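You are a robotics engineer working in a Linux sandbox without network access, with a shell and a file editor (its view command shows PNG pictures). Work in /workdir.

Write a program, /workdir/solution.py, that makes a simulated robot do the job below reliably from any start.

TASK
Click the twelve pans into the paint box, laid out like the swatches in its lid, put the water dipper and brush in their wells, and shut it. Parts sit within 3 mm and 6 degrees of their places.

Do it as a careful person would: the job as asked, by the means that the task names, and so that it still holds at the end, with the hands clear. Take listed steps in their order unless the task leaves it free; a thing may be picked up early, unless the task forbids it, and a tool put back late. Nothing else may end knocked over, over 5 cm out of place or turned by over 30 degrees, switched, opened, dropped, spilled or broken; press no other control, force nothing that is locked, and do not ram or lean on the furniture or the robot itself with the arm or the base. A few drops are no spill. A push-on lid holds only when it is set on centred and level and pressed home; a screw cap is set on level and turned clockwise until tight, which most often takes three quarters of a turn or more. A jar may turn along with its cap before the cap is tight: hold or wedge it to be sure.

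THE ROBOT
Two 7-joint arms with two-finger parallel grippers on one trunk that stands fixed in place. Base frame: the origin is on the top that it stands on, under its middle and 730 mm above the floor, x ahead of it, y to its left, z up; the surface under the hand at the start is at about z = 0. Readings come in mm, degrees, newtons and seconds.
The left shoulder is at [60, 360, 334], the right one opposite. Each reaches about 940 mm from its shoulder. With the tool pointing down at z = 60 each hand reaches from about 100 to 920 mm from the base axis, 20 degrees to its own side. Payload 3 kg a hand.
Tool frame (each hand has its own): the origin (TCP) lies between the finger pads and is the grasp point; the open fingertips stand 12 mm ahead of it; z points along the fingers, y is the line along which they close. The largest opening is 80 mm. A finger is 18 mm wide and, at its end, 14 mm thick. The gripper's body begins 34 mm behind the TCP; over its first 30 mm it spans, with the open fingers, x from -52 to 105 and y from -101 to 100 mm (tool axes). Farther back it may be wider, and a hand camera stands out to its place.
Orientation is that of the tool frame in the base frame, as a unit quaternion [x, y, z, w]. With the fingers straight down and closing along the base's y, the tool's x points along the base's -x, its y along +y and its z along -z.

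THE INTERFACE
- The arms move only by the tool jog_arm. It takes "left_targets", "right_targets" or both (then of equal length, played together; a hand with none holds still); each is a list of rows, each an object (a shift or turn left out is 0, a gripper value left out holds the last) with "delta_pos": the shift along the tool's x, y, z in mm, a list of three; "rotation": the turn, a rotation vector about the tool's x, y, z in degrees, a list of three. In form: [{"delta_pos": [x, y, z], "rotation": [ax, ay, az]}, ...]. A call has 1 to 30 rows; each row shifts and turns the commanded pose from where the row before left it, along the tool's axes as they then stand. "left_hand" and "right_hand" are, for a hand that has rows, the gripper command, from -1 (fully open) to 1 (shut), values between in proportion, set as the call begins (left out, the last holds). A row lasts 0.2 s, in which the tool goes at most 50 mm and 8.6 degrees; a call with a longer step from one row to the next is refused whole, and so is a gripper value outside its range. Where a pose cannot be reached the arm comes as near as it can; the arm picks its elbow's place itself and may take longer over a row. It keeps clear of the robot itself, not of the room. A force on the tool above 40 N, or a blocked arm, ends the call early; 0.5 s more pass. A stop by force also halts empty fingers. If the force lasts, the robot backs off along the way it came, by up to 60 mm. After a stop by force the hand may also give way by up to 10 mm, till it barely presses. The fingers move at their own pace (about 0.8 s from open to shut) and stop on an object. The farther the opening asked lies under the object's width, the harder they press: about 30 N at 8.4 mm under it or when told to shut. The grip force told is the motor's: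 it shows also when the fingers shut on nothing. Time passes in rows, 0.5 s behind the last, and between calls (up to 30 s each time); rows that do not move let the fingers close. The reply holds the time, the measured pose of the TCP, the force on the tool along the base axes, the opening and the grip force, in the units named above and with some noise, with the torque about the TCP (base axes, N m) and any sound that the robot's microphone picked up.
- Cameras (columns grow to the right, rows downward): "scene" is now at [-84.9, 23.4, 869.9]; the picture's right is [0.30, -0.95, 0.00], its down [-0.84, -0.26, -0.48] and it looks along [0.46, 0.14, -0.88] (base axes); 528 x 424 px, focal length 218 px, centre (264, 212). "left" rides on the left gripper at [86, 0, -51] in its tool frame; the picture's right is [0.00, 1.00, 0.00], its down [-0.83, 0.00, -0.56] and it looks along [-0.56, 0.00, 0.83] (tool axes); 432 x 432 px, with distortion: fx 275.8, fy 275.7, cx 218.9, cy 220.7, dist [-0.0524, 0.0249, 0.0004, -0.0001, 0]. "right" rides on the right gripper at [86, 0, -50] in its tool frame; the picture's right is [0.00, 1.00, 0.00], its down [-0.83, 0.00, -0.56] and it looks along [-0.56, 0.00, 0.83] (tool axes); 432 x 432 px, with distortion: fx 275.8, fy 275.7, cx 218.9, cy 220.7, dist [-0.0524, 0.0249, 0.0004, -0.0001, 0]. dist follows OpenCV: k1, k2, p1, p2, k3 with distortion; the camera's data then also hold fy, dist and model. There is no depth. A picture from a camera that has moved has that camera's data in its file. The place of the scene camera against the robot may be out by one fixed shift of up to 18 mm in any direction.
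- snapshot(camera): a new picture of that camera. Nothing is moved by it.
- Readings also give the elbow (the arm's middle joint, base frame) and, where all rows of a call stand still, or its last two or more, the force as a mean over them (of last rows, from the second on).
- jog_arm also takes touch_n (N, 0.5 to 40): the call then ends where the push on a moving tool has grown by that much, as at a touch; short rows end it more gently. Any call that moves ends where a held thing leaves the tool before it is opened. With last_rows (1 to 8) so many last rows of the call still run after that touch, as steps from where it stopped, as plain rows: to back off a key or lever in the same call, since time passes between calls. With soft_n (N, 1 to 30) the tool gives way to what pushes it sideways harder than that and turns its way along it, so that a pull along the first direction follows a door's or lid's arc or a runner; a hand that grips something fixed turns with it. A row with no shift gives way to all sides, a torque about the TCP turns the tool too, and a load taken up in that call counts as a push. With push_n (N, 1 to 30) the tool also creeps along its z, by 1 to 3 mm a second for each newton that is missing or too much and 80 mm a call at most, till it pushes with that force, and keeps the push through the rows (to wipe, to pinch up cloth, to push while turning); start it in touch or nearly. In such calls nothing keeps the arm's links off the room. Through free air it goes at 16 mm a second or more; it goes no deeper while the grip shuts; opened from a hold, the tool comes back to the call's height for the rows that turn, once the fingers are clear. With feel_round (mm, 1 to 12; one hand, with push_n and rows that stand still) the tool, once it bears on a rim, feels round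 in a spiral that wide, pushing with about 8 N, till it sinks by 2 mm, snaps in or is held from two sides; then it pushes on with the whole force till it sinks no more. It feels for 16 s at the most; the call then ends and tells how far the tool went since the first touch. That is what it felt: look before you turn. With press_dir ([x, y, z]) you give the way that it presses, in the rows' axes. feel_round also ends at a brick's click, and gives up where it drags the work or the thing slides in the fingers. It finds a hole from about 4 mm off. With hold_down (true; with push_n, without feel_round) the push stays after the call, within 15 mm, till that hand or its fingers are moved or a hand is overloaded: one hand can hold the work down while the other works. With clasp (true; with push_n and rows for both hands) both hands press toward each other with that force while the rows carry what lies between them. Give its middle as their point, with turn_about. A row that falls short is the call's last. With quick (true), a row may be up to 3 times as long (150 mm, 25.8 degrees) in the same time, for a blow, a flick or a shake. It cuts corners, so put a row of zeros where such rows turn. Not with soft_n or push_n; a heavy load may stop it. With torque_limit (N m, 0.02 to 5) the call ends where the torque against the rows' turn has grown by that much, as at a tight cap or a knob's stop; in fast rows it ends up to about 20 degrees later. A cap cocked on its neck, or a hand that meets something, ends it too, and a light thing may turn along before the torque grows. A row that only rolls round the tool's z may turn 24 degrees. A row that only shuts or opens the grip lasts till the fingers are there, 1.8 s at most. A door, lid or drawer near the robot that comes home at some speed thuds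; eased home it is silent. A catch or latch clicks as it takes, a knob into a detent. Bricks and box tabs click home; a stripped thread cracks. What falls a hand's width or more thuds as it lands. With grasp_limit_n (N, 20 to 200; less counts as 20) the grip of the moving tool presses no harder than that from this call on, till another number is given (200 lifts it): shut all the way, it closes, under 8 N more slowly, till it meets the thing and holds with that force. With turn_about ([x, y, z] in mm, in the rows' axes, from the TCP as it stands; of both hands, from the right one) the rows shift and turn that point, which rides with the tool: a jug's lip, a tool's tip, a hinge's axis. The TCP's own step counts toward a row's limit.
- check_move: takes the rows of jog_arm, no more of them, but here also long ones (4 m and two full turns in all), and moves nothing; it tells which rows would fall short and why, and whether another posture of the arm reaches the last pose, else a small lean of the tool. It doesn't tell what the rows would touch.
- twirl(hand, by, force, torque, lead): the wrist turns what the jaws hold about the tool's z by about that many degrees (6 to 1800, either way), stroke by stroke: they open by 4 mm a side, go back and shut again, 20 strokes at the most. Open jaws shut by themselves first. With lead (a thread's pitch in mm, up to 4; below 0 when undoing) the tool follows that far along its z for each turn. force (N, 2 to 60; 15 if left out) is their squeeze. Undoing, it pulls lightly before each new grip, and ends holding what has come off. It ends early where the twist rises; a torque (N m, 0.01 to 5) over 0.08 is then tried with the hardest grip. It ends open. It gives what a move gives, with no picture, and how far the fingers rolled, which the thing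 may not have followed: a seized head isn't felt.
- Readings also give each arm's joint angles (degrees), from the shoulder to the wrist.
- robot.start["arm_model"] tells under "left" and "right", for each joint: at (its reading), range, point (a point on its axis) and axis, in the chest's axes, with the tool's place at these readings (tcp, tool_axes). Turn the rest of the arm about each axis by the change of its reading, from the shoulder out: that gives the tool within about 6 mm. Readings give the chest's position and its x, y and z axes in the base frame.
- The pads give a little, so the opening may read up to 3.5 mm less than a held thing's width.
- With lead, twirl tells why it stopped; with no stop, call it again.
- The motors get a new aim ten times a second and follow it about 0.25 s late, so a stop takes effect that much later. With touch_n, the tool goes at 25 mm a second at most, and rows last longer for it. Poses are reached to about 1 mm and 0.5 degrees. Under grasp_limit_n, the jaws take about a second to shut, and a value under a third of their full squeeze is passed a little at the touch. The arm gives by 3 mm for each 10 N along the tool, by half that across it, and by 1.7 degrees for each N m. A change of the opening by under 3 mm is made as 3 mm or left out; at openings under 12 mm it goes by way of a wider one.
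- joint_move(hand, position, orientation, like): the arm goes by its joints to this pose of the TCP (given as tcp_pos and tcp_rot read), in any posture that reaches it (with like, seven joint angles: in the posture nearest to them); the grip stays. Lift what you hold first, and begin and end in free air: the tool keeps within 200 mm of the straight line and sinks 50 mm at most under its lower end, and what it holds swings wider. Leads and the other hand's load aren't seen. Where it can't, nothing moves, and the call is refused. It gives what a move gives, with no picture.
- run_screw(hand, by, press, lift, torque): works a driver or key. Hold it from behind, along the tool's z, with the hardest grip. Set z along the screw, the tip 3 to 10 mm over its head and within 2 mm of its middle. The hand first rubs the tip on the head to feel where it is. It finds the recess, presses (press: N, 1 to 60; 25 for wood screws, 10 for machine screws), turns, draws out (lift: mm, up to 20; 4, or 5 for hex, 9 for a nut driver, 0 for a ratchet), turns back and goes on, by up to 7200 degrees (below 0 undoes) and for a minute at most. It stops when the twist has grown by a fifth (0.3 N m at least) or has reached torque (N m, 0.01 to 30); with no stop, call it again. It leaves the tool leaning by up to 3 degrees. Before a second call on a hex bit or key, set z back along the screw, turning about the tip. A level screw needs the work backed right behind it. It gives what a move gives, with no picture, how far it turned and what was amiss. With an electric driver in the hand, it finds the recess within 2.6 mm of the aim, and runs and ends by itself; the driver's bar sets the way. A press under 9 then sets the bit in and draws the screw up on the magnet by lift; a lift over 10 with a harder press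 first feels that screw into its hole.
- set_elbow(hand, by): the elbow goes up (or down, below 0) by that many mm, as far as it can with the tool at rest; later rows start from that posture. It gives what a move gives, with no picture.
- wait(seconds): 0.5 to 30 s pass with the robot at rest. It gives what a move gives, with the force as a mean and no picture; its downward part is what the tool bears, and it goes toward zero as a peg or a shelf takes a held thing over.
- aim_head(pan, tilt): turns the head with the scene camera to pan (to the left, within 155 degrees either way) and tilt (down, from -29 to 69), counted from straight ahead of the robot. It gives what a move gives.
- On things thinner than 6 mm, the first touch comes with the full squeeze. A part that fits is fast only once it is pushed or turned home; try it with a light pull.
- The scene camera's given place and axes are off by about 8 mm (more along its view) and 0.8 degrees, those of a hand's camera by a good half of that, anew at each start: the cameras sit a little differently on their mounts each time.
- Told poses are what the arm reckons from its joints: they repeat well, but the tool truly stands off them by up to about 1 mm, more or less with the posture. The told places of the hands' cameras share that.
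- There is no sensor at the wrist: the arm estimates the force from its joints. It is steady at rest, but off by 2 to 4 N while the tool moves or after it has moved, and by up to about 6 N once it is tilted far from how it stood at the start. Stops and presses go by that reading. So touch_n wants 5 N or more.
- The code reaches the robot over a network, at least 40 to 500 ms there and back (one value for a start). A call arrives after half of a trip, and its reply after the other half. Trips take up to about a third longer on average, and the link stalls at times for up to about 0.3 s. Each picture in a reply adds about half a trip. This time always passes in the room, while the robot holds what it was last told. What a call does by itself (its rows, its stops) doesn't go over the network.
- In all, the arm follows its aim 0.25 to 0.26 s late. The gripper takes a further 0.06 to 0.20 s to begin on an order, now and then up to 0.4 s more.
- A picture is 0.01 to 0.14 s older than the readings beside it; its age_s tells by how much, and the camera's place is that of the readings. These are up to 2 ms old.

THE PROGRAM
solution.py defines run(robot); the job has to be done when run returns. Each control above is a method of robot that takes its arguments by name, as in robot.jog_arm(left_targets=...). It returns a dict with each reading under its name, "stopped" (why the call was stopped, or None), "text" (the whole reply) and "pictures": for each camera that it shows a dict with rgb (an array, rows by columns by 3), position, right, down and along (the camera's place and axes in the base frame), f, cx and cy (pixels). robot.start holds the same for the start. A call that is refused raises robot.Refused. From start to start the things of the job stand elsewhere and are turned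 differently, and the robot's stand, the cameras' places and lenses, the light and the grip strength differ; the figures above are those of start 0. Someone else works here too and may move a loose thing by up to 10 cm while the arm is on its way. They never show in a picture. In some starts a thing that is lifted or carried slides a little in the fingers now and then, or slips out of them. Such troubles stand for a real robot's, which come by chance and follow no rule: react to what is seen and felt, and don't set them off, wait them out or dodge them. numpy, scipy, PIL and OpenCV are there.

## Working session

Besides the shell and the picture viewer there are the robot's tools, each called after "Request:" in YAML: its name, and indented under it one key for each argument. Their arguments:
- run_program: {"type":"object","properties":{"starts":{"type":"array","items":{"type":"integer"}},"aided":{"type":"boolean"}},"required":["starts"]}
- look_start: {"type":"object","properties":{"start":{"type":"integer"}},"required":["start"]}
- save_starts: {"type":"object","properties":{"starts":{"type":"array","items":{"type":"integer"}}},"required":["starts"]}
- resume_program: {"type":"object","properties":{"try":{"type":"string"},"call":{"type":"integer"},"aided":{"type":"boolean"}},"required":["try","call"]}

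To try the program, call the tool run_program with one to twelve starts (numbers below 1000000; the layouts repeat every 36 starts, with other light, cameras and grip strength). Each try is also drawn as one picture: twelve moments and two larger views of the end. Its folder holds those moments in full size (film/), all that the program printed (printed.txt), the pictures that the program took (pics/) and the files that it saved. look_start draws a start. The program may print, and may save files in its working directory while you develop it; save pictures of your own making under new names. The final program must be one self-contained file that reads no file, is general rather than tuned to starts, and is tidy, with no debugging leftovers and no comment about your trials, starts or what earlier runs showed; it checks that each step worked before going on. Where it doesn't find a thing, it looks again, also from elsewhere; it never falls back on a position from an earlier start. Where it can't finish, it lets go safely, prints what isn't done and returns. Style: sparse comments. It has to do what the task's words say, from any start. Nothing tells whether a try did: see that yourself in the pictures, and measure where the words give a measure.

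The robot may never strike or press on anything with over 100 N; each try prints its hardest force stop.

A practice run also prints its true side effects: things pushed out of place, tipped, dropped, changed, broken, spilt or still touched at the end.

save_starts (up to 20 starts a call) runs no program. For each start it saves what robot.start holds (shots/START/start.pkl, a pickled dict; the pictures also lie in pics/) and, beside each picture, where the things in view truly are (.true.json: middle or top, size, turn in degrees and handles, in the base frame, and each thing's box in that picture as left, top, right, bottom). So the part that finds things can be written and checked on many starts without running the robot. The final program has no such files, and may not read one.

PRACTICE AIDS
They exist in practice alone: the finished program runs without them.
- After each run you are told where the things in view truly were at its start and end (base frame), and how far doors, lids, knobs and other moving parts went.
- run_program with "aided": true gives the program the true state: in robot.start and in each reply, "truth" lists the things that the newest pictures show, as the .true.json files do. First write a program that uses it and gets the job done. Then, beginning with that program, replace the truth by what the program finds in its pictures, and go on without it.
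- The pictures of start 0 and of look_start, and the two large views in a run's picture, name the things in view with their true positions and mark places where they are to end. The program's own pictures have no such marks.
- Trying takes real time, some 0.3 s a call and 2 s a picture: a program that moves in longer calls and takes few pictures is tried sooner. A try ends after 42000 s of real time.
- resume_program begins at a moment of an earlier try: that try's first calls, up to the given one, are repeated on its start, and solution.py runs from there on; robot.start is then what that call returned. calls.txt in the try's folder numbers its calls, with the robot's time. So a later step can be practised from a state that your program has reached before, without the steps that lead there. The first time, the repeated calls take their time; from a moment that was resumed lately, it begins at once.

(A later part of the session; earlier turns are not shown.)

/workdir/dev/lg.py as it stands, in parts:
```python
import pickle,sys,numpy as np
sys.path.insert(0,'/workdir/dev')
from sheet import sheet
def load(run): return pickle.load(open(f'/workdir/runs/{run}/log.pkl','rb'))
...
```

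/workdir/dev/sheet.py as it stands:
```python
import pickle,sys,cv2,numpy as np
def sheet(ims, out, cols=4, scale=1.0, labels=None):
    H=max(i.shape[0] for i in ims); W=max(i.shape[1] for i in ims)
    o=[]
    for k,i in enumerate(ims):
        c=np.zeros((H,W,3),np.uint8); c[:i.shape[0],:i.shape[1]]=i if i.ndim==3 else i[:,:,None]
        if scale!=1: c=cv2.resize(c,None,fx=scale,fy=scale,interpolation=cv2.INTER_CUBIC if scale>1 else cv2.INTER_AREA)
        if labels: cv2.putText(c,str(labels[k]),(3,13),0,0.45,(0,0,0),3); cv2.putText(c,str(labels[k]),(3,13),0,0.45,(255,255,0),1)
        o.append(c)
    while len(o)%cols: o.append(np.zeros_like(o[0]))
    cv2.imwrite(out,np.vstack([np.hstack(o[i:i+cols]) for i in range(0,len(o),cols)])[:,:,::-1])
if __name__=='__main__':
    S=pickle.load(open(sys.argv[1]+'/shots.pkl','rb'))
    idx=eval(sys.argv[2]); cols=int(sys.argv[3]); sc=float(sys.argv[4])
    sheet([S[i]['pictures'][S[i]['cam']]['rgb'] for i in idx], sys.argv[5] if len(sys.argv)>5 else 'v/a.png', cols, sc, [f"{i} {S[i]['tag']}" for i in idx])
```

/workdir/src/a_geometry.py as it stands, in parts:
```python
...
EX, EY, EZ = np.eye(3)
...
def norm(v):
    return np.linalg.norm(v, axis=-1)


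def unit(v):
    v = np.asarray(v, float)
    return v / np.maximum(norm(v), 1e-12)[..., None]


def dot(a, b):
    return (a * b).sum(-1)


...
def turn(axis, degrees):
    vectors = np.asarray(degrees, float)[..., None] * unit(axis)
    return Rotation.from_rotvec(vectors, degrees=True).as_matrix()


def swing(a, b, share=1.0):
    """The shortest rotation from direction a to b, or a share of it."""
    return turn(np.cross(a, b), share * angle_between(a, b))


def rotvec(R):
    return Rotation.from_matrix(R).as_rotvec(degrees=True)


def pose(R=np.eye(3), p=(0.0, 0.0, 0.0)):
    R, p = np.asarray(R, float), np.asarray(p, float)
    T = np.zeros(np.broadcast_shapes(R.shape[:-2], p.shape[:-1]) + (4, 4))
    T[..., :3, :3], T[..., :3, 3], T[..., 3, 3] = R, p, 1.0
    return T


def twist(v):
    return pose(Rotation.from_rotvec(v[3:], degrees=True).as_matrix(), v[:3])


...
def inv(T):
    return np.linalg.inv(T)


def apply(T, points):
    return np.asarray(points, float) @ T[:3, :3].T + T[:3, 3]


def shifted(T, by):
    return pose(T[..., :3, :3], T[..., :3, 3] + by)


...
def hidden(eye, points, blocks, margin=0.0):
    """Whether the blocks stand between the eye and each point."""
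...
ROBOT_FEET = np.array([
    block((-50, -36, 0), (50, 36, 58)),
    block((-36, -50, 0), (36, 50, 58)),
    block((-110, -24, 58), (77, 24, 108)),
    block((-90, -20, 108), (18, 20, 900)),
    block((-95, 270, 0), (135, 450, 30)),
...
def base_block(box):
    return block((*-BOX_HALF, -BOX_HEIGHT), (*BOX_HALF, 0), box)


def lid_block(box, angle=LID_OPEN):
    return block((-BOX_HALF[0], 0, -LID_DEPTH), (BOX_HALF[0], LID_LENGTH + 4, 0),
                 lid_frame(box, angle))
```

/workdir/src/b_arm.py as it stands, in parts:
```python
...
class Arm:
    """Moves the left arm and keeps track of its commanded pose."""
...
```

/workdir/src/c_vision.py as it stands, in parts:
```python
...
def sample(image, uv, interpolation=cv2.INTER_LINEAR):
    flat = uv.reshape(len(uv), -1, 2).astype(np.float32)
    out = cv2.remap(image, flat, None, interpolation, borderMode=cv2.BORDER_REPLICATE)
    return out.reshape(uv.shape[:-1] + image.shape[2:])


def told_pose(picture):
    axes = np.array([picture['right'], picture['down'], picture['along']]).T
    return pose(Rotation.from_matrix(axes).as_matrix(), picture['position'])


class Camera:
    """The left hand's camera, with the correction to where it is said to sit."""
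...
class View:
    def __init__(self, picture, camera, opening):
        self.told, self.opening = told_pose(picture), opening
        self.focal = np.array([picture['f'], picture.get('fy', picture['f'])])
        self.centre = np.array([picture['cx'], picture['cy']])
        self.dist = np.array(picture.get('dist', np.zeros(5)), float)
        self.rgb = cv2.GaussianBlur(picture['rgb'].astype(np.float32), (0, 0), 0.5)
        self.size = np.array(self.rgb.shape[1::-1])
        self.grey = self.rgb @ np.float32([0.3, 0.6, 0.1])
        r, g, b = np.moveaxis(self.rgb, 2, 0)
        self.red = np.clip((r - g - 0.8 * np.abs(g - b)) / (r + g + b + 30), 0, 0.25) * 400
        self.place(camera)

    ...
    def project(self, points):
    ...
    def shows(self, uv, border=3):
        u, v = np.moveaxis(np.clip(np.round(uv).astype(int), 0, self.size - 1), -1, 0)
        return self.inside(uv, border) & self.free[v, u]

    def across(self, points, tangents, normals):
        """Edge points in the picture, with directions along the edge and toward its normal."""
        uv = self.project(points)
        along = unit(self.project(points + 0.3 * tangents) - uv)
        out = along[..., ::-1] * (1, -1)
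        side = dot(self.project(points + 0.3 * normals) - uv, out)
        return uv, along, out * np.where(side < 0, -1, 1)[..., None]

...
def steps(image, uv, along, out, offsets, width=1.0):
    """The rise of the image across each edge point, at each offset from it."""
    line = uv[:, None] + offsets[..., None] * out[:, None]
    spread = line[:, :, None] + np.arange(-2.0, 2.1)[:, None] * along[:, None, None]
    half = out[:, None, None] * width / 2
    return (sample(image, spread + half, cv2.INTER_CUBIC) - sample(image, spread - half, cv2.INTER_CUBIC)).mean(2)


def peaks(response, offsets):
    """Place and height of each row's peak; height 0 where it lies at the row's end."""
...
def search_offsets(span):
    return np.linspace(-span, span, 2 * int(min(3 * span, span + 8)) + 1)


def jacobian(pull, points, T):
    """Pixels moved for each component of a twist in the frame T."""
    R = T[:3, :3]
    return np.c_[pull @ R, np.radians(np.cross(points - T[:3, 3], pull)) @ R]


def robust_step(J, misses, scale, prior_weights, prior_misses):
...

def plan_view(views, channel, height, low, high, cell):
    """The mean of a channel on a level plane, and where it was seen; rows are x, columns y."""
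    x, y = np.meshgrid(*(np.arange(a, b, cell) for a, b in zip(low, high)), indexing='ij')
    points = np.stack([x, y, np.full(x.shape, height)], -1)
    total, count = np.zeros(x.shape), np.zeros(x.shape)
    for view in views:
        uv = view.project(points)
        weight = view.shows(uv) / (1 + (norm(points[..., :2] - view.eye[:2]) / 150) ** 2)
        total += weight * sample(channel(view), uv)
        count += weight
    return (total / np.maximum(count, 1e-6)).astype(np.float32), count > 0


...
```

View /workdir/v/a.png

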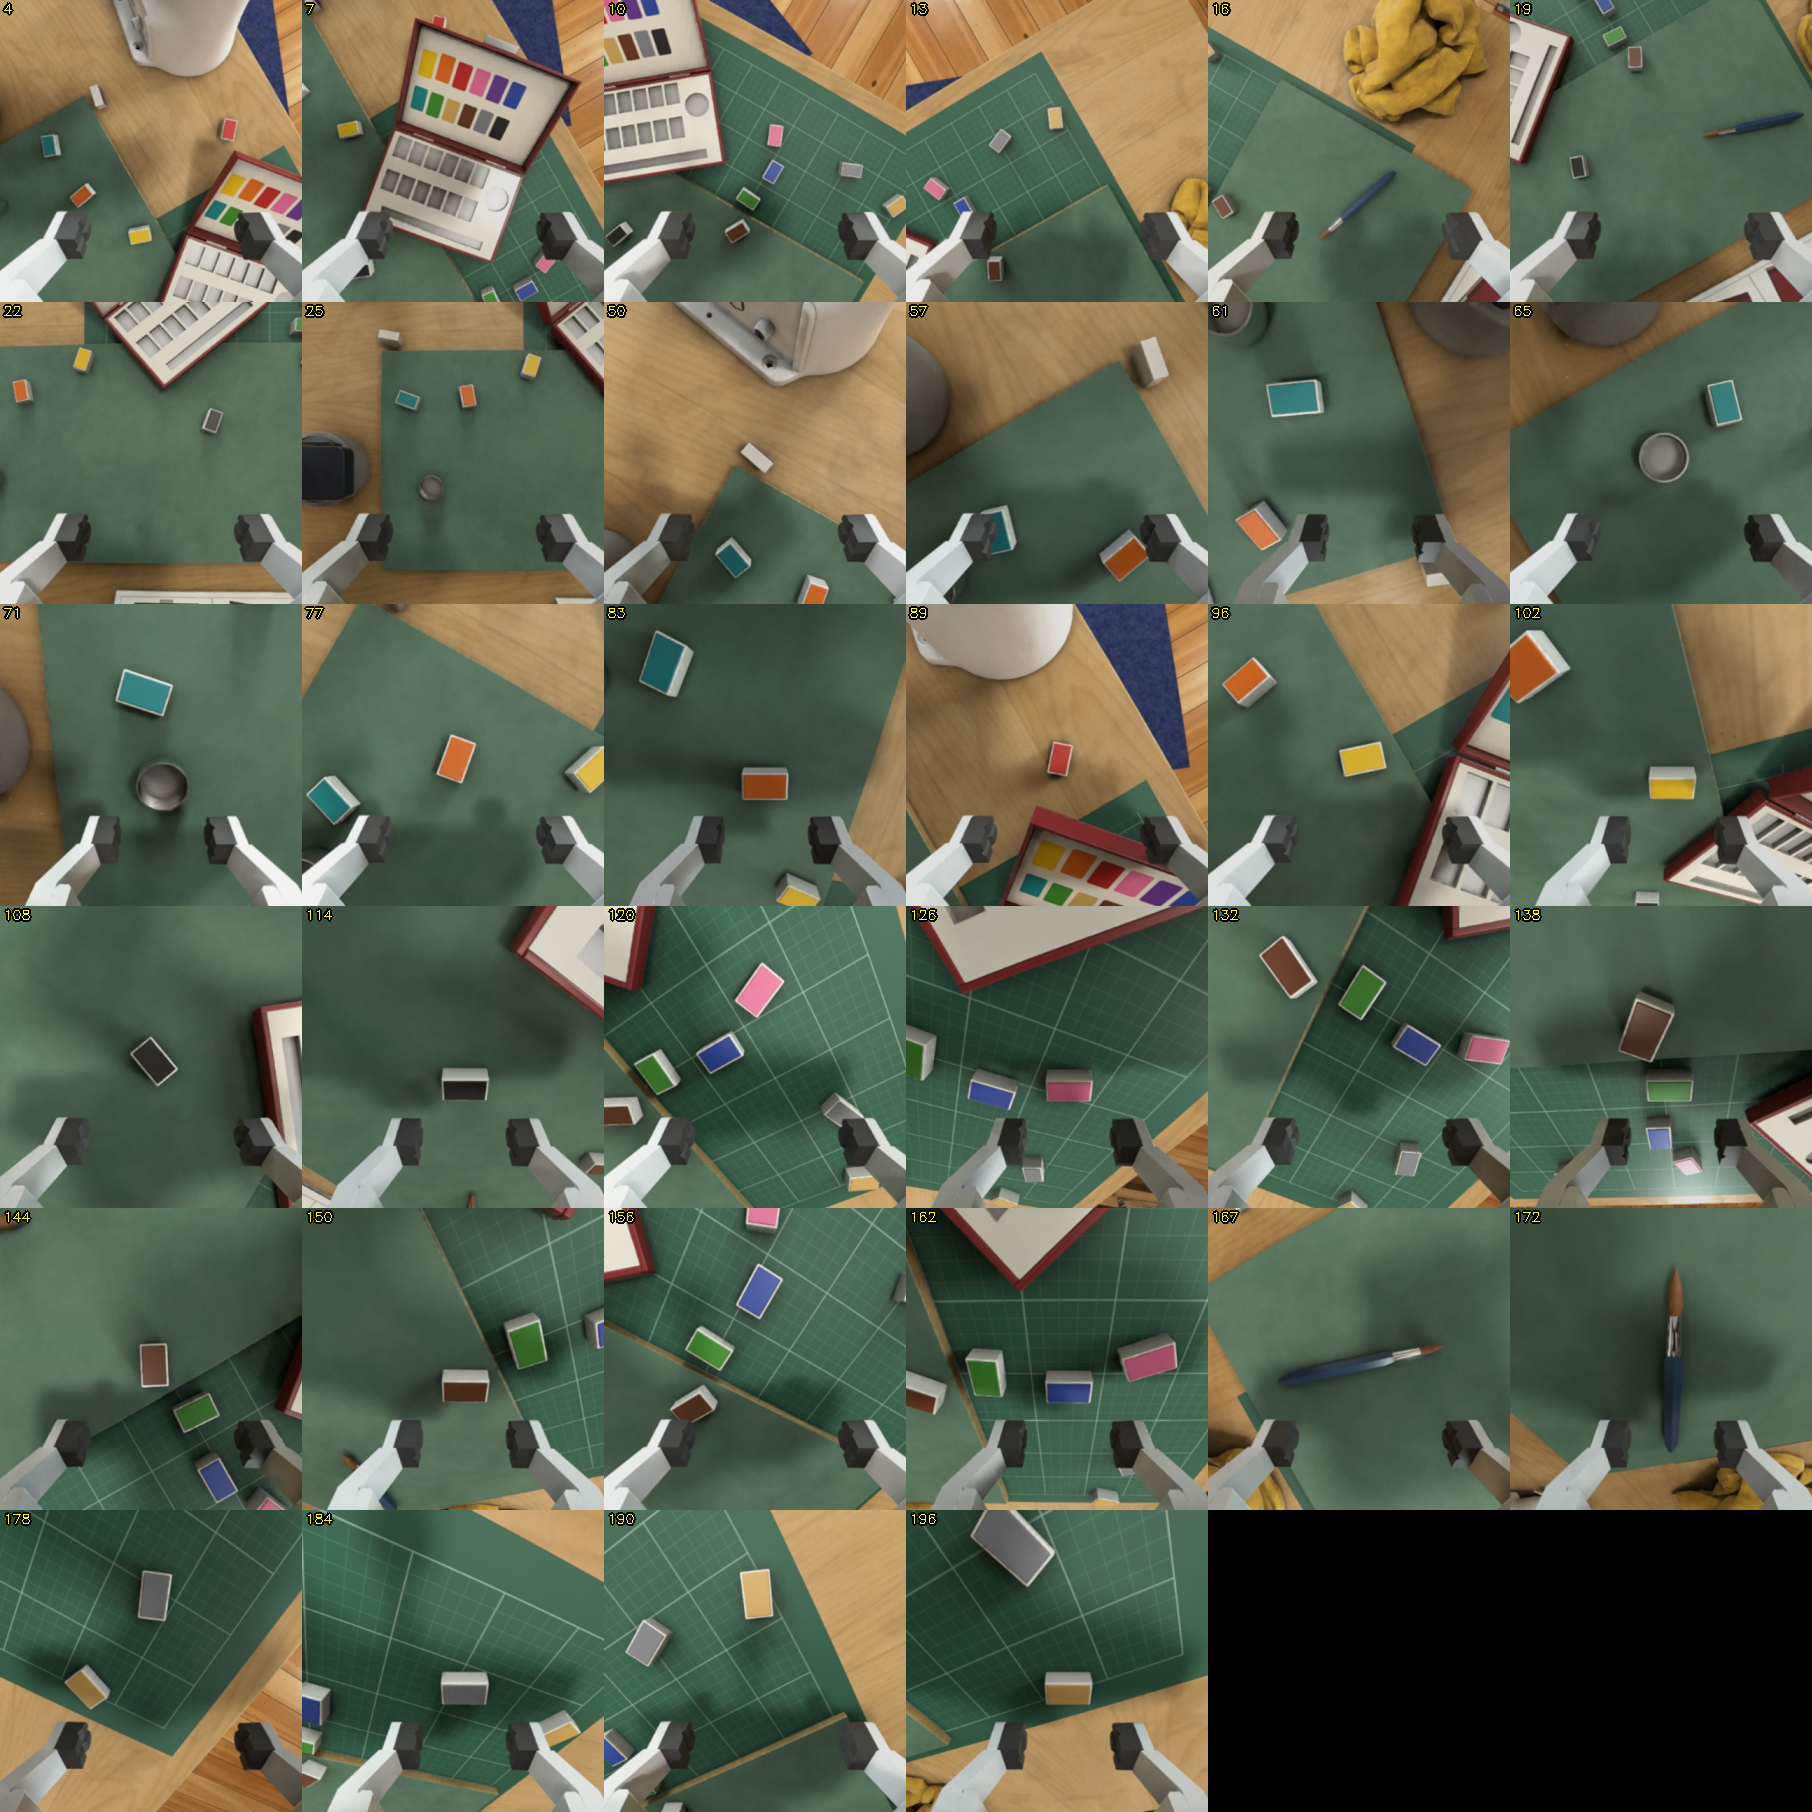

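```bash
cd /workdir && cat > dev/off.py <<'E'
"""offline: load the sources and rebuild views from a log"""
import pickle,sys,re,glob,numpy as np
sys.path.insert(0,'/workdir/dev')
from sheet import sheet
np.set_printoptions(suppress=True,precision=2,linewidth=170)
for _f in sorted(glob.glob('/workdir/src/*.py')):
    exec(compile(open(_f).read(),_f,'exec'),globals())
class FakeRobot:
    def __init__(s,start): s.start=start
class Log:
    def __init__(s,run,corr=None):
        s.L=pickle.load(open(f'/workdir/runs/{run}/log.pkl','rb'))
        s.robot=FakeRobot(s.L[0][2]); s.arm=Arm(s.robot,None); s.cam=Camera(s.robot,s.arm)
        s.snaps=[i for i,l in enumerate(s.L) if l[0]=='snapshot']
        for i in s.snaps:
            s.arm.reading=s.reading(i); s.cam.mounts.append(inv(s.arm.tool)@told_pose(s.L[i][2]['pictures']['left']))
        if corr is not None: s.cam.correction=twist(np.array(corr))
    def reading(s,i):
        while not(isinstance(s.L[i][2],dict) and 'left_tcp_pos' in s.L[i][2]): i-=1
        return s.L[i][2]
    def view(s,i):
        v=View(s.L[i][2]['pictures']['left'],s.cam,s.reading(i)['left_opening']); v.i=i; v.raw=s.L[i][2]['pictures']['left']['rgb']; return v
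    def truth(s,upto):
        tr={}
        for l in s.L[:upto+1]:
            if isinstance(l[2],dict):
                for t in l[2].get('truth',[]): tr[t['name']]=t
        return tr
CORR={'009_start15':[2.81,1.39,4.27,0.21,0.12,0.22],'009_start0':[-4.24,1.83,-1.68,-0.43,-0.66,-0.07]}
BOX={'009_start15':[559.84,208.13,19.62,-2.63,0.94,36.49],'009_start0':[441.73,217.22,19.13,-2.56,0.74,39.55]}
E
cat > /tmp/t1.py <<'E'
import sys; sys.path.insert(0,'/workdir/dev')
from off import *
ims=[]
for run,ids in (('009_start15',(178,183)),('009_start0',(167,172))):
    g=Log(run,CORR[run])
    for i in ids:
        v=g.view(i); t=g.truth(i)['watercolor brush']; T=pose(turn(EZ,t['yaw']),np.r_[t['centre'][:2],13.5])
        y,x=np.mgrid[-14:14:0.1,-85:85:0.1]
        im=sample(v.rgb,v.project(apply(T,np.stack([x,y,0*x],-1))),cv2.INTER_CUBIC)
        im=np.clip(im*1.5,0,255).astype(np.uint8).copy()
        for k in range(-80,81,10):
            for m in (-10,-5,0,5,10): cv2.circle(im,(850+k*10,140+m*10),1,(255,255,0),-1)
            cv2.putText(im,str(k),(840+k*10,14),0,0.45,(255,255,0))
        ims.append(im)
sheet(ims,'v/a.png',1)
E
python3 /tmp/t1.py
```

```text
(no output)
```

View /workdir/v/a.png

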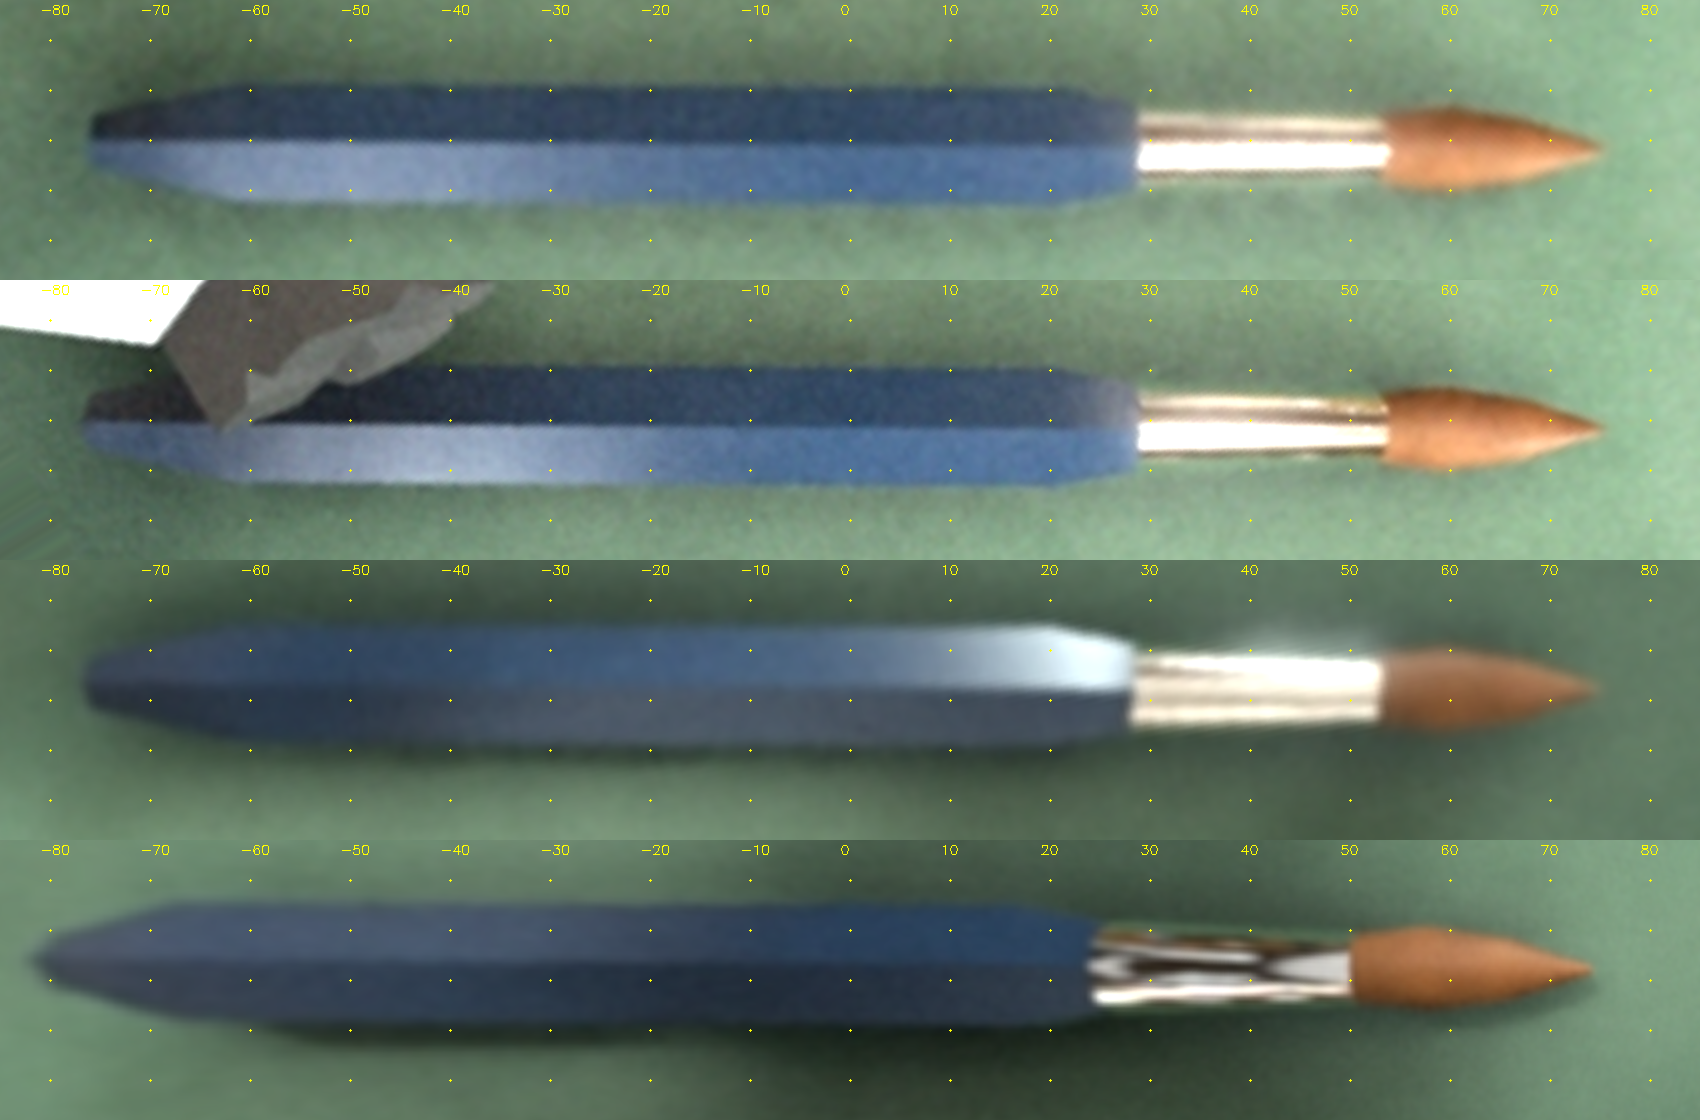

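```bash
cd /workdir && cat > src/d_parts.py <<'E'
# The parts

OUTLINE, CREASE, RIM, PAINT = range(4)


class Shape:
    """A part's bounds and edges; each edge is (start, end, face normal, face normal, kind)."""

    def __init__(self, name, half, edges, attitudes):
        self.name, self.half, self.attitudes = name, np.array(half), attitudes
        rows, kinds = [], []
        for start, end, first, second, kind in edges:
            n = int(np.ceil(norm(end - start) / 4))
            rows += [(start + (end - start) * (i + 0.5) / n, (end - start) / n, first, second)
                     for i in range(n)]
            kinds += [kind] * n
        self.points, self.spans, self.first, self.second = np.swapaxes(rows, 0, 1)
        self.kinds = np.array(kinds)

    def block(self, T, grow=0.0):
        return block(-self.half - grow, self.half + grow, T)

    def depth(self, R):
        """How far the part reaches below its centre."""
        return np.abs(R[..., 2, :]) @ self.half

    def edges(self, T, eye):
        """Points, spans, outward directions and how plainly each edge should show."""
        Rt, p = np.swapaxes(T[..., :3, :3], -1, -2), T[..., None, :3, 3]
        sight = unit((eye - p) @ T[..., :3, :3] - self.points)
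        a, b = dot(sight, self.first), dot(sight, self.second)
        crease = (self.kinds == CREASE) & (a > 0.15) & (b > 0.15)
        weight = np.where(self.kinds == PAINT, a > 0.25, (a * b < 0) + 0.5 * crease)
        outward = self.second + self.first * (self.kinds != PAINT)[:, None]
        return self.points @ Rt + p, self.spans @ Rt, outward @ Rt, weight


def attitudes(yaws, *leans):
    return np.concatenate([turn(EZ, yaws) @ turn(axis, lean) for axis, lean in leans])


def pan_shape():
    x, y, top, foot, edges = 9.5, 15.0, 6.0, -6.5, []
    for out, reach, side in ((EX, x, y), (-EX, x, y), (EY, y, x), (-EY, y, x)):
        along = np.cross(EZ, out)
        for inset, z, face, kind in ((0, top, EZ, RIM), (0, foot, -EZ, CREASE), (1.2, 6.3, EZ, PAINT)):
            middle, half = out * (reach - inset) + z * EZ, along * (side - 1 - inset)
            edges.append((middle - half, middle + half, face, out, kind))
        corner = out * reach + along * side
        edges.append((corner + (foot + 1) * EZ, corner + (top - 1) * EZ, out, along, CREASE))
    leans = [(EY, a) for a in (20, 38, 56, 74, 90)] + [(EX, a) for a in (18, 35, 90)]
    leans += [(EY + s * k * EX, a) for s in (-1, 1) for k, a in ((1, 24), (0.4, 35), (0.2, 55))]
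    level = attitudes(np.arange(0, 180, 7.5), (EY, 0), (EY, 180))
    return Shape('pan', (x, y, 6.5), edges,
                 np.concatenate([level, attitudes(np.arange(0, 360, 10.0), *leans)]))


def turned_edges(axis, across, sides, profile, rings):
    """Edges of a body of revolution: profile is (from, radius, to, radius), a ring (at, radius, face, kind)."""
    spokes = turn(axis, np.arange(sides + 1) * 360 / sides) @ across
    facets = unit(spokes[:-1] + spokes[1:])
    edges = []
    for i, (spoke, facet) in enumerate(zip(spokes, facets)):
        for a, ra, b, rb in profile:
            slope = axis * (ra - rb) / (b - a)
            edges.append((a * axis + ra * spoke, b * axis + rb * spoke,
                          unit(facet + slope), unit(facets[i - 1] + slope), OUTLINE))
        for at, r, face, kind in rings:
            edges.append((at * axis + r * spoke, at * axis + r * spokes[i + 1],
                          face * axis if face else facet, facet, kind))
    return edges


def dipper_shape():
    rings = ((8.5, 17.0, 1, CREASE), (8.5, 15.6, 1, PAINT), (-8.5, 17.0, -1, CREASE))
    leans = attitudes(np.arange(0, 360, 20.0), (EY, 20), (EY, 90))
    return Shape('dipper', (17.0, 17.0, 8.5), turned_edges(EZ, EX, 24, [(-8, 17, 8, 17)], rings),
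                 np.concatenate([attitudes([0.0], (EY, 0), (EY, 180)), leans]))


def brush_shape():
    profile = ((-75, 2.7, -61, 6), (-61, 6, 20, 6), (20, 6, 29, 4.5),
               (53.5, 3.2, 60, 4.1), (60, 4.1, 67, 2.9), (67, 2.9, 75, 0.3))
    rings = ((-75, 2.7, -1, CREASE), (29, 4.4, 0, CREASE), (53.5, 3.2, 0, CREASE))
    return Shape('brush', (75.0, 6.35, 5.5), turned_edges(EX, EY, 12, profile, rings),
                 attitudes(np.arange(0, 360, 1.5), (EY, 0)))


PAN, DIPPER, BRUSH = pan_shape(), dipper_shape(), brush_shape()


def whiteness(rgb):
    return rgb.min(-1)


def rate(view, shape, poses, shifts, occluders):
    """How well the picture's edges bear out each pose at each shift."""
    centre = poses[:, :3, 3].mean(0)
    frame, distance = swing(EZ, view.eye - centre), norm(view.eye - centre)

    def flat(points):
        c = (points - view.eye) @ frame
        return c[..., :2] * -distance / c[..., 2:]

    points, spans, outward, weight = shape.edges(poses, view.eye)
    at, moved = flat(points), np.round(flat(centre + shifts)).astype(int)
    n = int(np.abs(at).max() + np.abs(moved).max()) + 3
    cells = centre + np.moveaxis(np.mgrid[-n:n + 1, -n:n + 1], 0, -1) @ frame[:, :2].T
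    uv = view.project(cells)
    patch = sample(cv2.GaussianBlur(view.rgb, (0, 0), 0.4 * view.focal[0] / distance), uv)
    seen = view.shows(uv) & ~hidden(view.eye, cells + 12 * frame[:, 2], occluders)
    level = 0.045 * (cv2.blur(patch.mean(2), (9, 9)) + 30)
    gx, gy = np.gradient(np.dstack([patch, whiteness(patch)]) / level[..., None], axis=(0, 1))
    maps = np.zeros((2, 16) + seen.shape, np.float32)
    for k, (c, s, _) in enumerate(turn(EZ, np.arange(16) * 22.5) @ EX):
        rise, skew = np.float32(c) * gx + np.float32(s) * gy, np.float32(c) * gy - np.float32(s) * gx
        for m, g in enumerate((0.6 * (norm(rise[..., :3]) - 1.5 * norm(skew[..., :3])),
                               rise[..., 3] - 1.5 * np.abs(skew[..., 3]))):
            g = np.maximum(g, 0) / (np.maximum(g, 0) + 1)
            maps[m, k] = seen * (0.3 * g + 0.7 * cv2.dilate(g, np.ones((3, 3))) - 0.35)
    span = flat(points + spans) - at
    normal = span[..., ::-1] * (1, -1)
    normal *= np.sign(dot(normal, flat(points + outward) - at))[..., None]
    sector = np.round(np.arctan2(normal[..., 1], normal[..., 0]) * 8 / np.pi).astype(int) % 16
    cell = np.round(at).astype(int) + n
    index = np.ravel_multi_index((1 * (shape.kinds == PAINT), sector, cell[..., 0], cell[..., 1]), maps.shape)
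    values = maps.ravel()[index[..., None] + moved @ (2 * n + 1, 1)]
    return (np.float32(weight * norm(span))[:, None] @ values)[:, 0]


def part_edges(view, shape, T, reach, occluders):
    """Measure a part's edges: points, pulls, misses in pixels, strengths and lengths."""
    points, spans, outward, weight = shape.edges(T, view.eye)
    uv, along, out = view.across(points, unit(spans), outward)
    length = weight * norm(np.cross(spans, unit(points - view.eye)))
    use = (length > 0.3) & view.shows(uv) & ~hidden(view.eye, points, occluders)
    if not use.any():
        return np.zeros((0, 3)), np.zeros((0, 3)), np.zeros(0), np.zeros(0), np.zeros(0)
    span = max(reach * view.focal[0] / norm(view.eye - T[:3, 3]), 1.7)
    offsets, kinds = search_offsets(span), shape.kinds[use, None]
    change = 0.6 * norm(steps(view.rgb, uv[use], along[use], out[use], offsets))
    rise = steps(view.white, uv[use], along[use], out[use], offsets)
    response = np.where(kinds == PAINT, rise, change * ((kinds != RIM) | (rise < 0)))
    miss, strength = peaks(response * (1 - 0.3 * (offsets / span) ** 2), offsets)
    strength = np.maximum(strength, 0) / (0.045 * (sample(view.grey, uv[use]) + 30))
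    return points[use], view.pull(points[use], out[use]), miss, strength / (strength + 1), length[use]


def fit_part(views, shape, guess, sigmas, occluders=(), reaches=(2.5, 1.6, 1.0, 1.0), anchor=None):
    """Refine a part's pose: (pose, evidence, match). Sigmas say how far it may stray from the anchor,
    along and about the base's axes."""
    T, anchor = guess, guess if anchor is None else anchor
    for i, reach in enumerate(reaches):
        points, pull, miss, strength, length = (
            np.concatenate(a) for a in zip(*(part_edges(v, shape, T, reach, occluders) for v in views)))
        if i < len(reaches) - 1:
            weight = strength * np.sqrt(length / 4)
            J = jacobian(pull, points, pose(p=T[:3, 3])) * weight[:, None]
            strayed = np.r_[anchor[:3, 3] - T[:3, 3], rotvec(anchor[:3, :3] @ T[:3, :3].T)]
            step = twist(robust_step(J, miss * weight, 0.5 * reach, np.array(sigmas, float) ** -2, strayed))
            T = pose(step[:3, :3] @ T[:3, :3], T[:3, 3] + step[:3, 3])
    merit = strength / (1 + (miss / norm(pull) / 0.8) ** 4)
    return T, dot(length, merit - 0.35), dot(length, merit) / (length.sum() + 15)


def search_part(views, shape, poses, shifts, sigmas, occluders=(), tries=6):
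    """The best fit that grows out of the best rated poses."""
    scores = sum(rate(view, shape, poses, shifts, occluders) for view in views)
    best, fits = scores.max(1), []
    for _ in range(tries):
        k = best.argmax()
        if fits and best[k] < 0.5 * scores.max():
            break
        fits.append(fit_part(views, shape, shifted(poses[k], shifts[scores[k].argmax()]), sigmas, occluders))
        best[(np.abs(poses - poses[k]).max((1, 2)) < 0.2)] = -np.inf
    return max(fits, key=lambda fit: fit[1])


def saliency(view):
    """How much each pixel stands out, in hue or by its brightness, from what lies around it."""
    logs = np.log(view.rgb + 12)
    r, g, b = np.moveaxis(logs, 2, 0)
    features = np.dstack([r - g, b - (r + g) / 2, logs.mean(2) - 4.7])
    shrink = min(view.eye[2] / 800, 0.5)
    small = cv2.resize(features, None, fx=shrink, fy=shrink, interpolation=cv2.INTER_AREA)
    around = cv2.medianBlur(np.clip(small * 100 + 128, 0, 255).astype(np.uint8), 25)
    odd = features - (cv2.resize(around, view.rgb.shape[1::-1]).astype(np.float32) - 128) / 100
    return np.clip((norm(odd[..., :2]) + 0.5 * np.maximum(odd[..., 2] - 0.15, 0) - 0.06) / 0.16, 0, 1)


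def find_spots(views, occluders, low=(20, -190), high=(1010, 470)):
    """Places where something small lies, the plainest first."""
    cell = 2.0
    image, _ = plan_view(views, saliency, 13.0, low, high, cell, occluders)
    image = cv2.GaussianBlur(image, (0, 0), 3.5) - cv2.GaussianBlur(image, (0, 0), 12)
    tops = np.argwhere((image == cv2.dilate(image, np.ones((13, 13)))) & (image > 0.1))
    return sorted(((image[i, j], np.array([i, j]) * cell + low) for i, j in tops), key=lambda s: -s[0])


E
python3 - <<'E'
import re
p='/workdir/src/c_vision.py'; s=open(p).read()
s=s.replace("""        r, g, b = np.moveaxis(self.rgb, 2, 0)
        self.red""","""        self.white = self.rgb.min(2)
        r, g, b = np.moveaxis(self.rgb, 2, 0)
        self.red""")
s=s.replace("def plan_view(views, channel, height, low, high, cell):","def plan_view(views, channel, height, low, high, cell, occluders=()):")
s=s.replace("""        weight = view.shows(uv) / (1 + (norm(points[..., :2] - view.eye[:2]) / 150) ** 2)
""","""        seen = view.shows(uv)
        seen[seen] = ~hidden(view.eye, points[seen], occluders, 2.0)
        weight = seen / (1 + (norm(points[..., :2] - view.eye[:2]) / 150) ** 2)
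""")
open(p,'w').write(s)
E
cat > /tmp/t2.py <<'E'
import sys,time; sys.path.insert(0,'/workdir/dev')
from off import *
ims=[]
for run in CORR:
    g=Log(run,CORR[run]); box=twist(np.array(BOX[run]))
    views=[g.view(i) for i in g.snaps[:8]]
    occ=np.concatenate([[base_block(box),lid_block(box)],ROBOT_FEET])
    t=time.time(); S=find_spots(views,occ); print(time.time()-t)
    tr=g.truth(g.snaps[8])
    for s,xy in S:
        n,tt=min(tr.items(),key=lambda a:norm(np.array(a[1]['centre'][:2])-xy)); print('%.2f'%s,xy,n,xy-tt['centre'][:2])
    image,_=plan_view(views,saliency,13.,(20,-190),(1010,470),2.,occ); ims.append((image.T[::-1]*255).astype(np.uint8))
sheet(ims,'v/a.png',2,1.6)
E
python3 /tmp/t2.py
```

```text
0.5159914493560791
0.69 [242.  92.] red paint pan [0. 1.]
0.69 [488.  56.] yellow paint pan [-1.  1.]
0.69 [840. 104.] beige paint pan [0. 3.]
0.69 [314. -96.] water dipper [-3. -3.]
0.68 [390.  80.] black paint pan [0. 2.]
0.68 [312.  64.] teal paint pan [0. 0.]
0.68 [752. 122.] green paint pan [-1.  1.]
0.68 [770. 324.] pink paint pan [ 0. -2.]
0.66 [174. 218.] purple paint pan [-1.  0.]
0.65 [320. 294.] orange paint pan [ 0. -1.]
0.65 [748. 258.] blue paint pan [-1.  0.]
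0.63 [ 180. -140.] water dipper [-137.  -47.]
0.62 [728. 188.] brown paint pan [-2. -1.]
0.62 [384. 334.] orange paint pan [64. 39.]
0.61 [900. 182.] gray paint pan [-4. -1.]
0.59 [ 918. -140.] watercolor brush [  83. -103.]
0.59 [928. 384.] pink paint pan [158.  58.]
0.57 [ 706. -164.] watercolor brush [-129. -127.]
0.56 [ 608. -160.] paint box leaflet [ 24. 144.]
0.54 [ 292. -142.] water dipper [-25. -49.]
0.53 [180. 166.] purple paint pan [  5. -52.]
0.53 [394. 242.] orange paint pan [ 74. -53.]
0.52 [224. 430.] orange paint pan [-96. 135.]
0.51 [1008.  -56.] yellow t-shirt [-39. -76.]
0.49 [804. -78.] watercolor brush [-31. -41.]
0.49 [398. 376.] paint box lid [-82.  58.]
0.47 [374. 184.] black paint pan [-16. 106.]
0.47 [838. -32.] watercolor brush [3. 5.]
0.45 [576. 384.] paint box lid [96. 66.]
0.42 [ 808. -154.] watercolor brush [ -27. -117.]
0.39 [934. -34.] watercolor brush [99.  3.]
0.39 [1000.   88.] yellow t-shirt [-47.  68.]
0.39 [710. 432.] pink paint pan [-60. 106.]
0.37 [868.  10.] watercolor brush [33. 47.]
0.37 [854. 430.] pink paint pan [ 84. 104.]
0.34 [540. 444.] paint box lid [ 60. 126.]
0.34 [524. 468.] paint box lid [ 44. 150.]
0.34 [962.   6.] yellow t-shirt [-85. -14.]
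0.34 [436. 404.] paint box lid [-44.  86.]
0.33 [482. 430.] paint box lid [  2. 112.]
0.32 [460. 430.] paint box lid [-20. 112.]
0.32 [954.  54.] yellow t-shirt [-93.  34.]
0.31 [1008.   26.] yellow t-shirt [-39.   6.]
0.31 [592. 432.] paint box lid [112. 114.]
0.30 [428. 194.] black paint pan [ 38. 116.]
0.30 [398. 418.] paint box lid [-82. 100.]
0.29 [414. 444.] paint box lid [-66. 126.]
0.28 [1008.   66.] yellow t-shirt [-39.  46.]
0.27 [176. 468.] orange paint pan [-144.  173.]
0.26 [988. -18.] yellow t-shirt [-59. -38.]
0.23 [ 496. -146.] green project board [ -54. -156.]
0.22 [638. 428.] pink paint pan [-132.  102.]
0.21 [932. 120.] gray paint pan [ 28. -63.]
0.20 [144. 418.] purple paint pan [-31. 200.]
0.20 [934.  88.] beige paint pan [ 94. -13.]
0.19 [776. 428.] pink paint pan [  6. 102.]
0.19 [682. 190.] brown paint pan [-48.   1.]
0.17 [658. 184.] brown paint pan [-72.  -5.]
0.15 [700. 400.] pink paint pan [-70.  74.]
0.13 [ 846. -150.] watercolor brush [  11. -113.]
0.13 [304. 426.] orange paint pan [-16. 131.]
0.11 [176.  34.] red paint pan [-66. -57.]
0.11 [ 62. 266.] purple paint pan [-113.   48.]
0.5240631103515625
0.71 [148. -28.] water dipper [ 0. -1.]
0.69 [478.  58.] black paint pan [2. 2.]
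0.69 [200. 102.] orange paint pan [1. 0.]
0.69 [114.  98.] teal paint pan [1. 1.]
0.68 [222. 334.] red paint pan [0. 0.]
0.68 [726. 312.] gray paint pan [1. 1.]
0.65 [604. 300.] pink paint pan [1. 2.]
0.63 [290. 144.] yellow paint pan [ 0. -2.]
0.63 [ 62. -46.] water dipper [-86. -19.]
0.63 [626. 150.] brown paint pan [ 1. -1.]
0.62 [628. 252.] blue paint pan [1. 1.]
0.60 [348. 468.] paint box lid [ -7. 146.]
0.59 [810. 298.] beige paint pan [-2. -1.]
0.59 [ 716. -160.] watercolor brush [  -8. -143.]
0.58 [834. 386.] beige paint pan [22. 87.]
0.58 [ 822. -142.] watercolor brush [  98. -125.]
0.57 [292. 382.] red paint pan [70. 48.]
0.57 [614. 200.] green paint pan [-1.  2.]
0.57 [ 86. 192.] purple paint pan [ 1. -1.]
0.56 [64. 30.] teal paint pan [-49. -67.]
0.54 [ 618. -160.] paint box leaflet [ 75. 138.]
0.53 [916. -58.] yellow t-shirt [-31. -78.]
0.52 [  92. -144.] water dipper [ -56. -117.]
0.52 [ 614. -190.] paint box leaflet [ 71. 108.]
0.51 [454. 382.] paint box lid [99. 60.]
0.51 [298. 212.] yellow paint pan [ 8. 66.]
0.50 [428. 408.] paint box lid [73. 86.]
0.50 [ 306. -144.] water dipper [ 158. -117.]
0.49 [194. 430.] red paint pan [-28.  96.]
0.49 [172. 432.] red paint pan [-50.  98.]
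0.48 [776. -32.] watercolor brush [ 52. -15.]
0.46 [ 82. 164.] purple paint pan [ -3. -29.]
0.46 [720. -14.] watercolor brush [-4.  3.]
0.45 [932. 116.] yellow t-shirt [-15.  96.]
0.44 [960. -58.] yellow t-shirt [ 13. -78.]
0.43 [1008.   20.] yellow t-shirt [61.  0.]
0.43 [990. -68.] yellow t-shirt [ 43. -88.]
0.42 [538. 438.] pink paint pan [-65. 140.]
0.41 [298. 418.] paint box lid [-57.  96.]
0.40 [840. -34.] watercolor brush [116. -17.]
0.39 [ 712. -190.] watercolor brush [ -12. -173.]
0.38 [670.   2.] watercolor brush [-54.  19.]
0.36 [680. 432.] gray paint pan [-45. 121.]
0.34 [838. 290.] beige paint pan [26. -9.]
0.33 [278. 184.] yellow paint pan [-12.  38.]
0.32 [904.  62.] yellow t-shirt [-43.  42.]
0.31 [874.  74.] yellow t-shirt [-73.  54.]
0.31 [968. 100.] yellow t-shirt [21. 80.]
0.28 [842. 130.] yellow t-shirt [-105.  110.]
0.28 [924. 428.] beige paint pan [112. 129.]
0.28 [864.   6.] yellow t-shirt [-83. -14.]
0.27 [826. 432.] beige paint pan [ 14. 133.]
0.27 [ 506. -146.] paint box leaflet [-37. 152.]
0.27 [150. 468.] red paint pan [-72. 134.]
0.26 [836. 182.] beige paint pan [  24. -117.]
0.25 [578. 396.] pink paint pan [-25.  98.]
0.22 [952.  14.] yellow t-shirt [ 5. -6.]
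0.20 [608. 430.] pink paint pan [  5. 132.]
0.20 [536. 194.] green paint pan [-79.  -4.]
0.19 [752. 430.] gray paint pan [ 27. 119.]
0.19 [898.  32.] yellow t-shirt [-49.  12.]
0.17 [ 656. -152.] watercolor brush [ -68. -135.]
0.17 [ 460. -154.] green project board [  10. -164.]
0.16 [890. -24.] yellow t-shirt [-57. -44.]
0.15 [772. 182.] beige paint pan [ -40. -117.]
0.14 [ 64. 266.] purple paint pan [-21.  73.]
0.14 [680. 400.] gray paint pan [-45.  89.]
0.13 [1008.   84.] yellow t-shirt [61. 64.]
0.12 [ 168. -152.] water dipper [  20. -125.]
0.12 [662. 184.] green paint pan [ 47. -14.]
0.11 [ 222. -152.] water dipper [  74. -125.]
0.10 [ 370. -152.] green project board [ -80. -162.]
```

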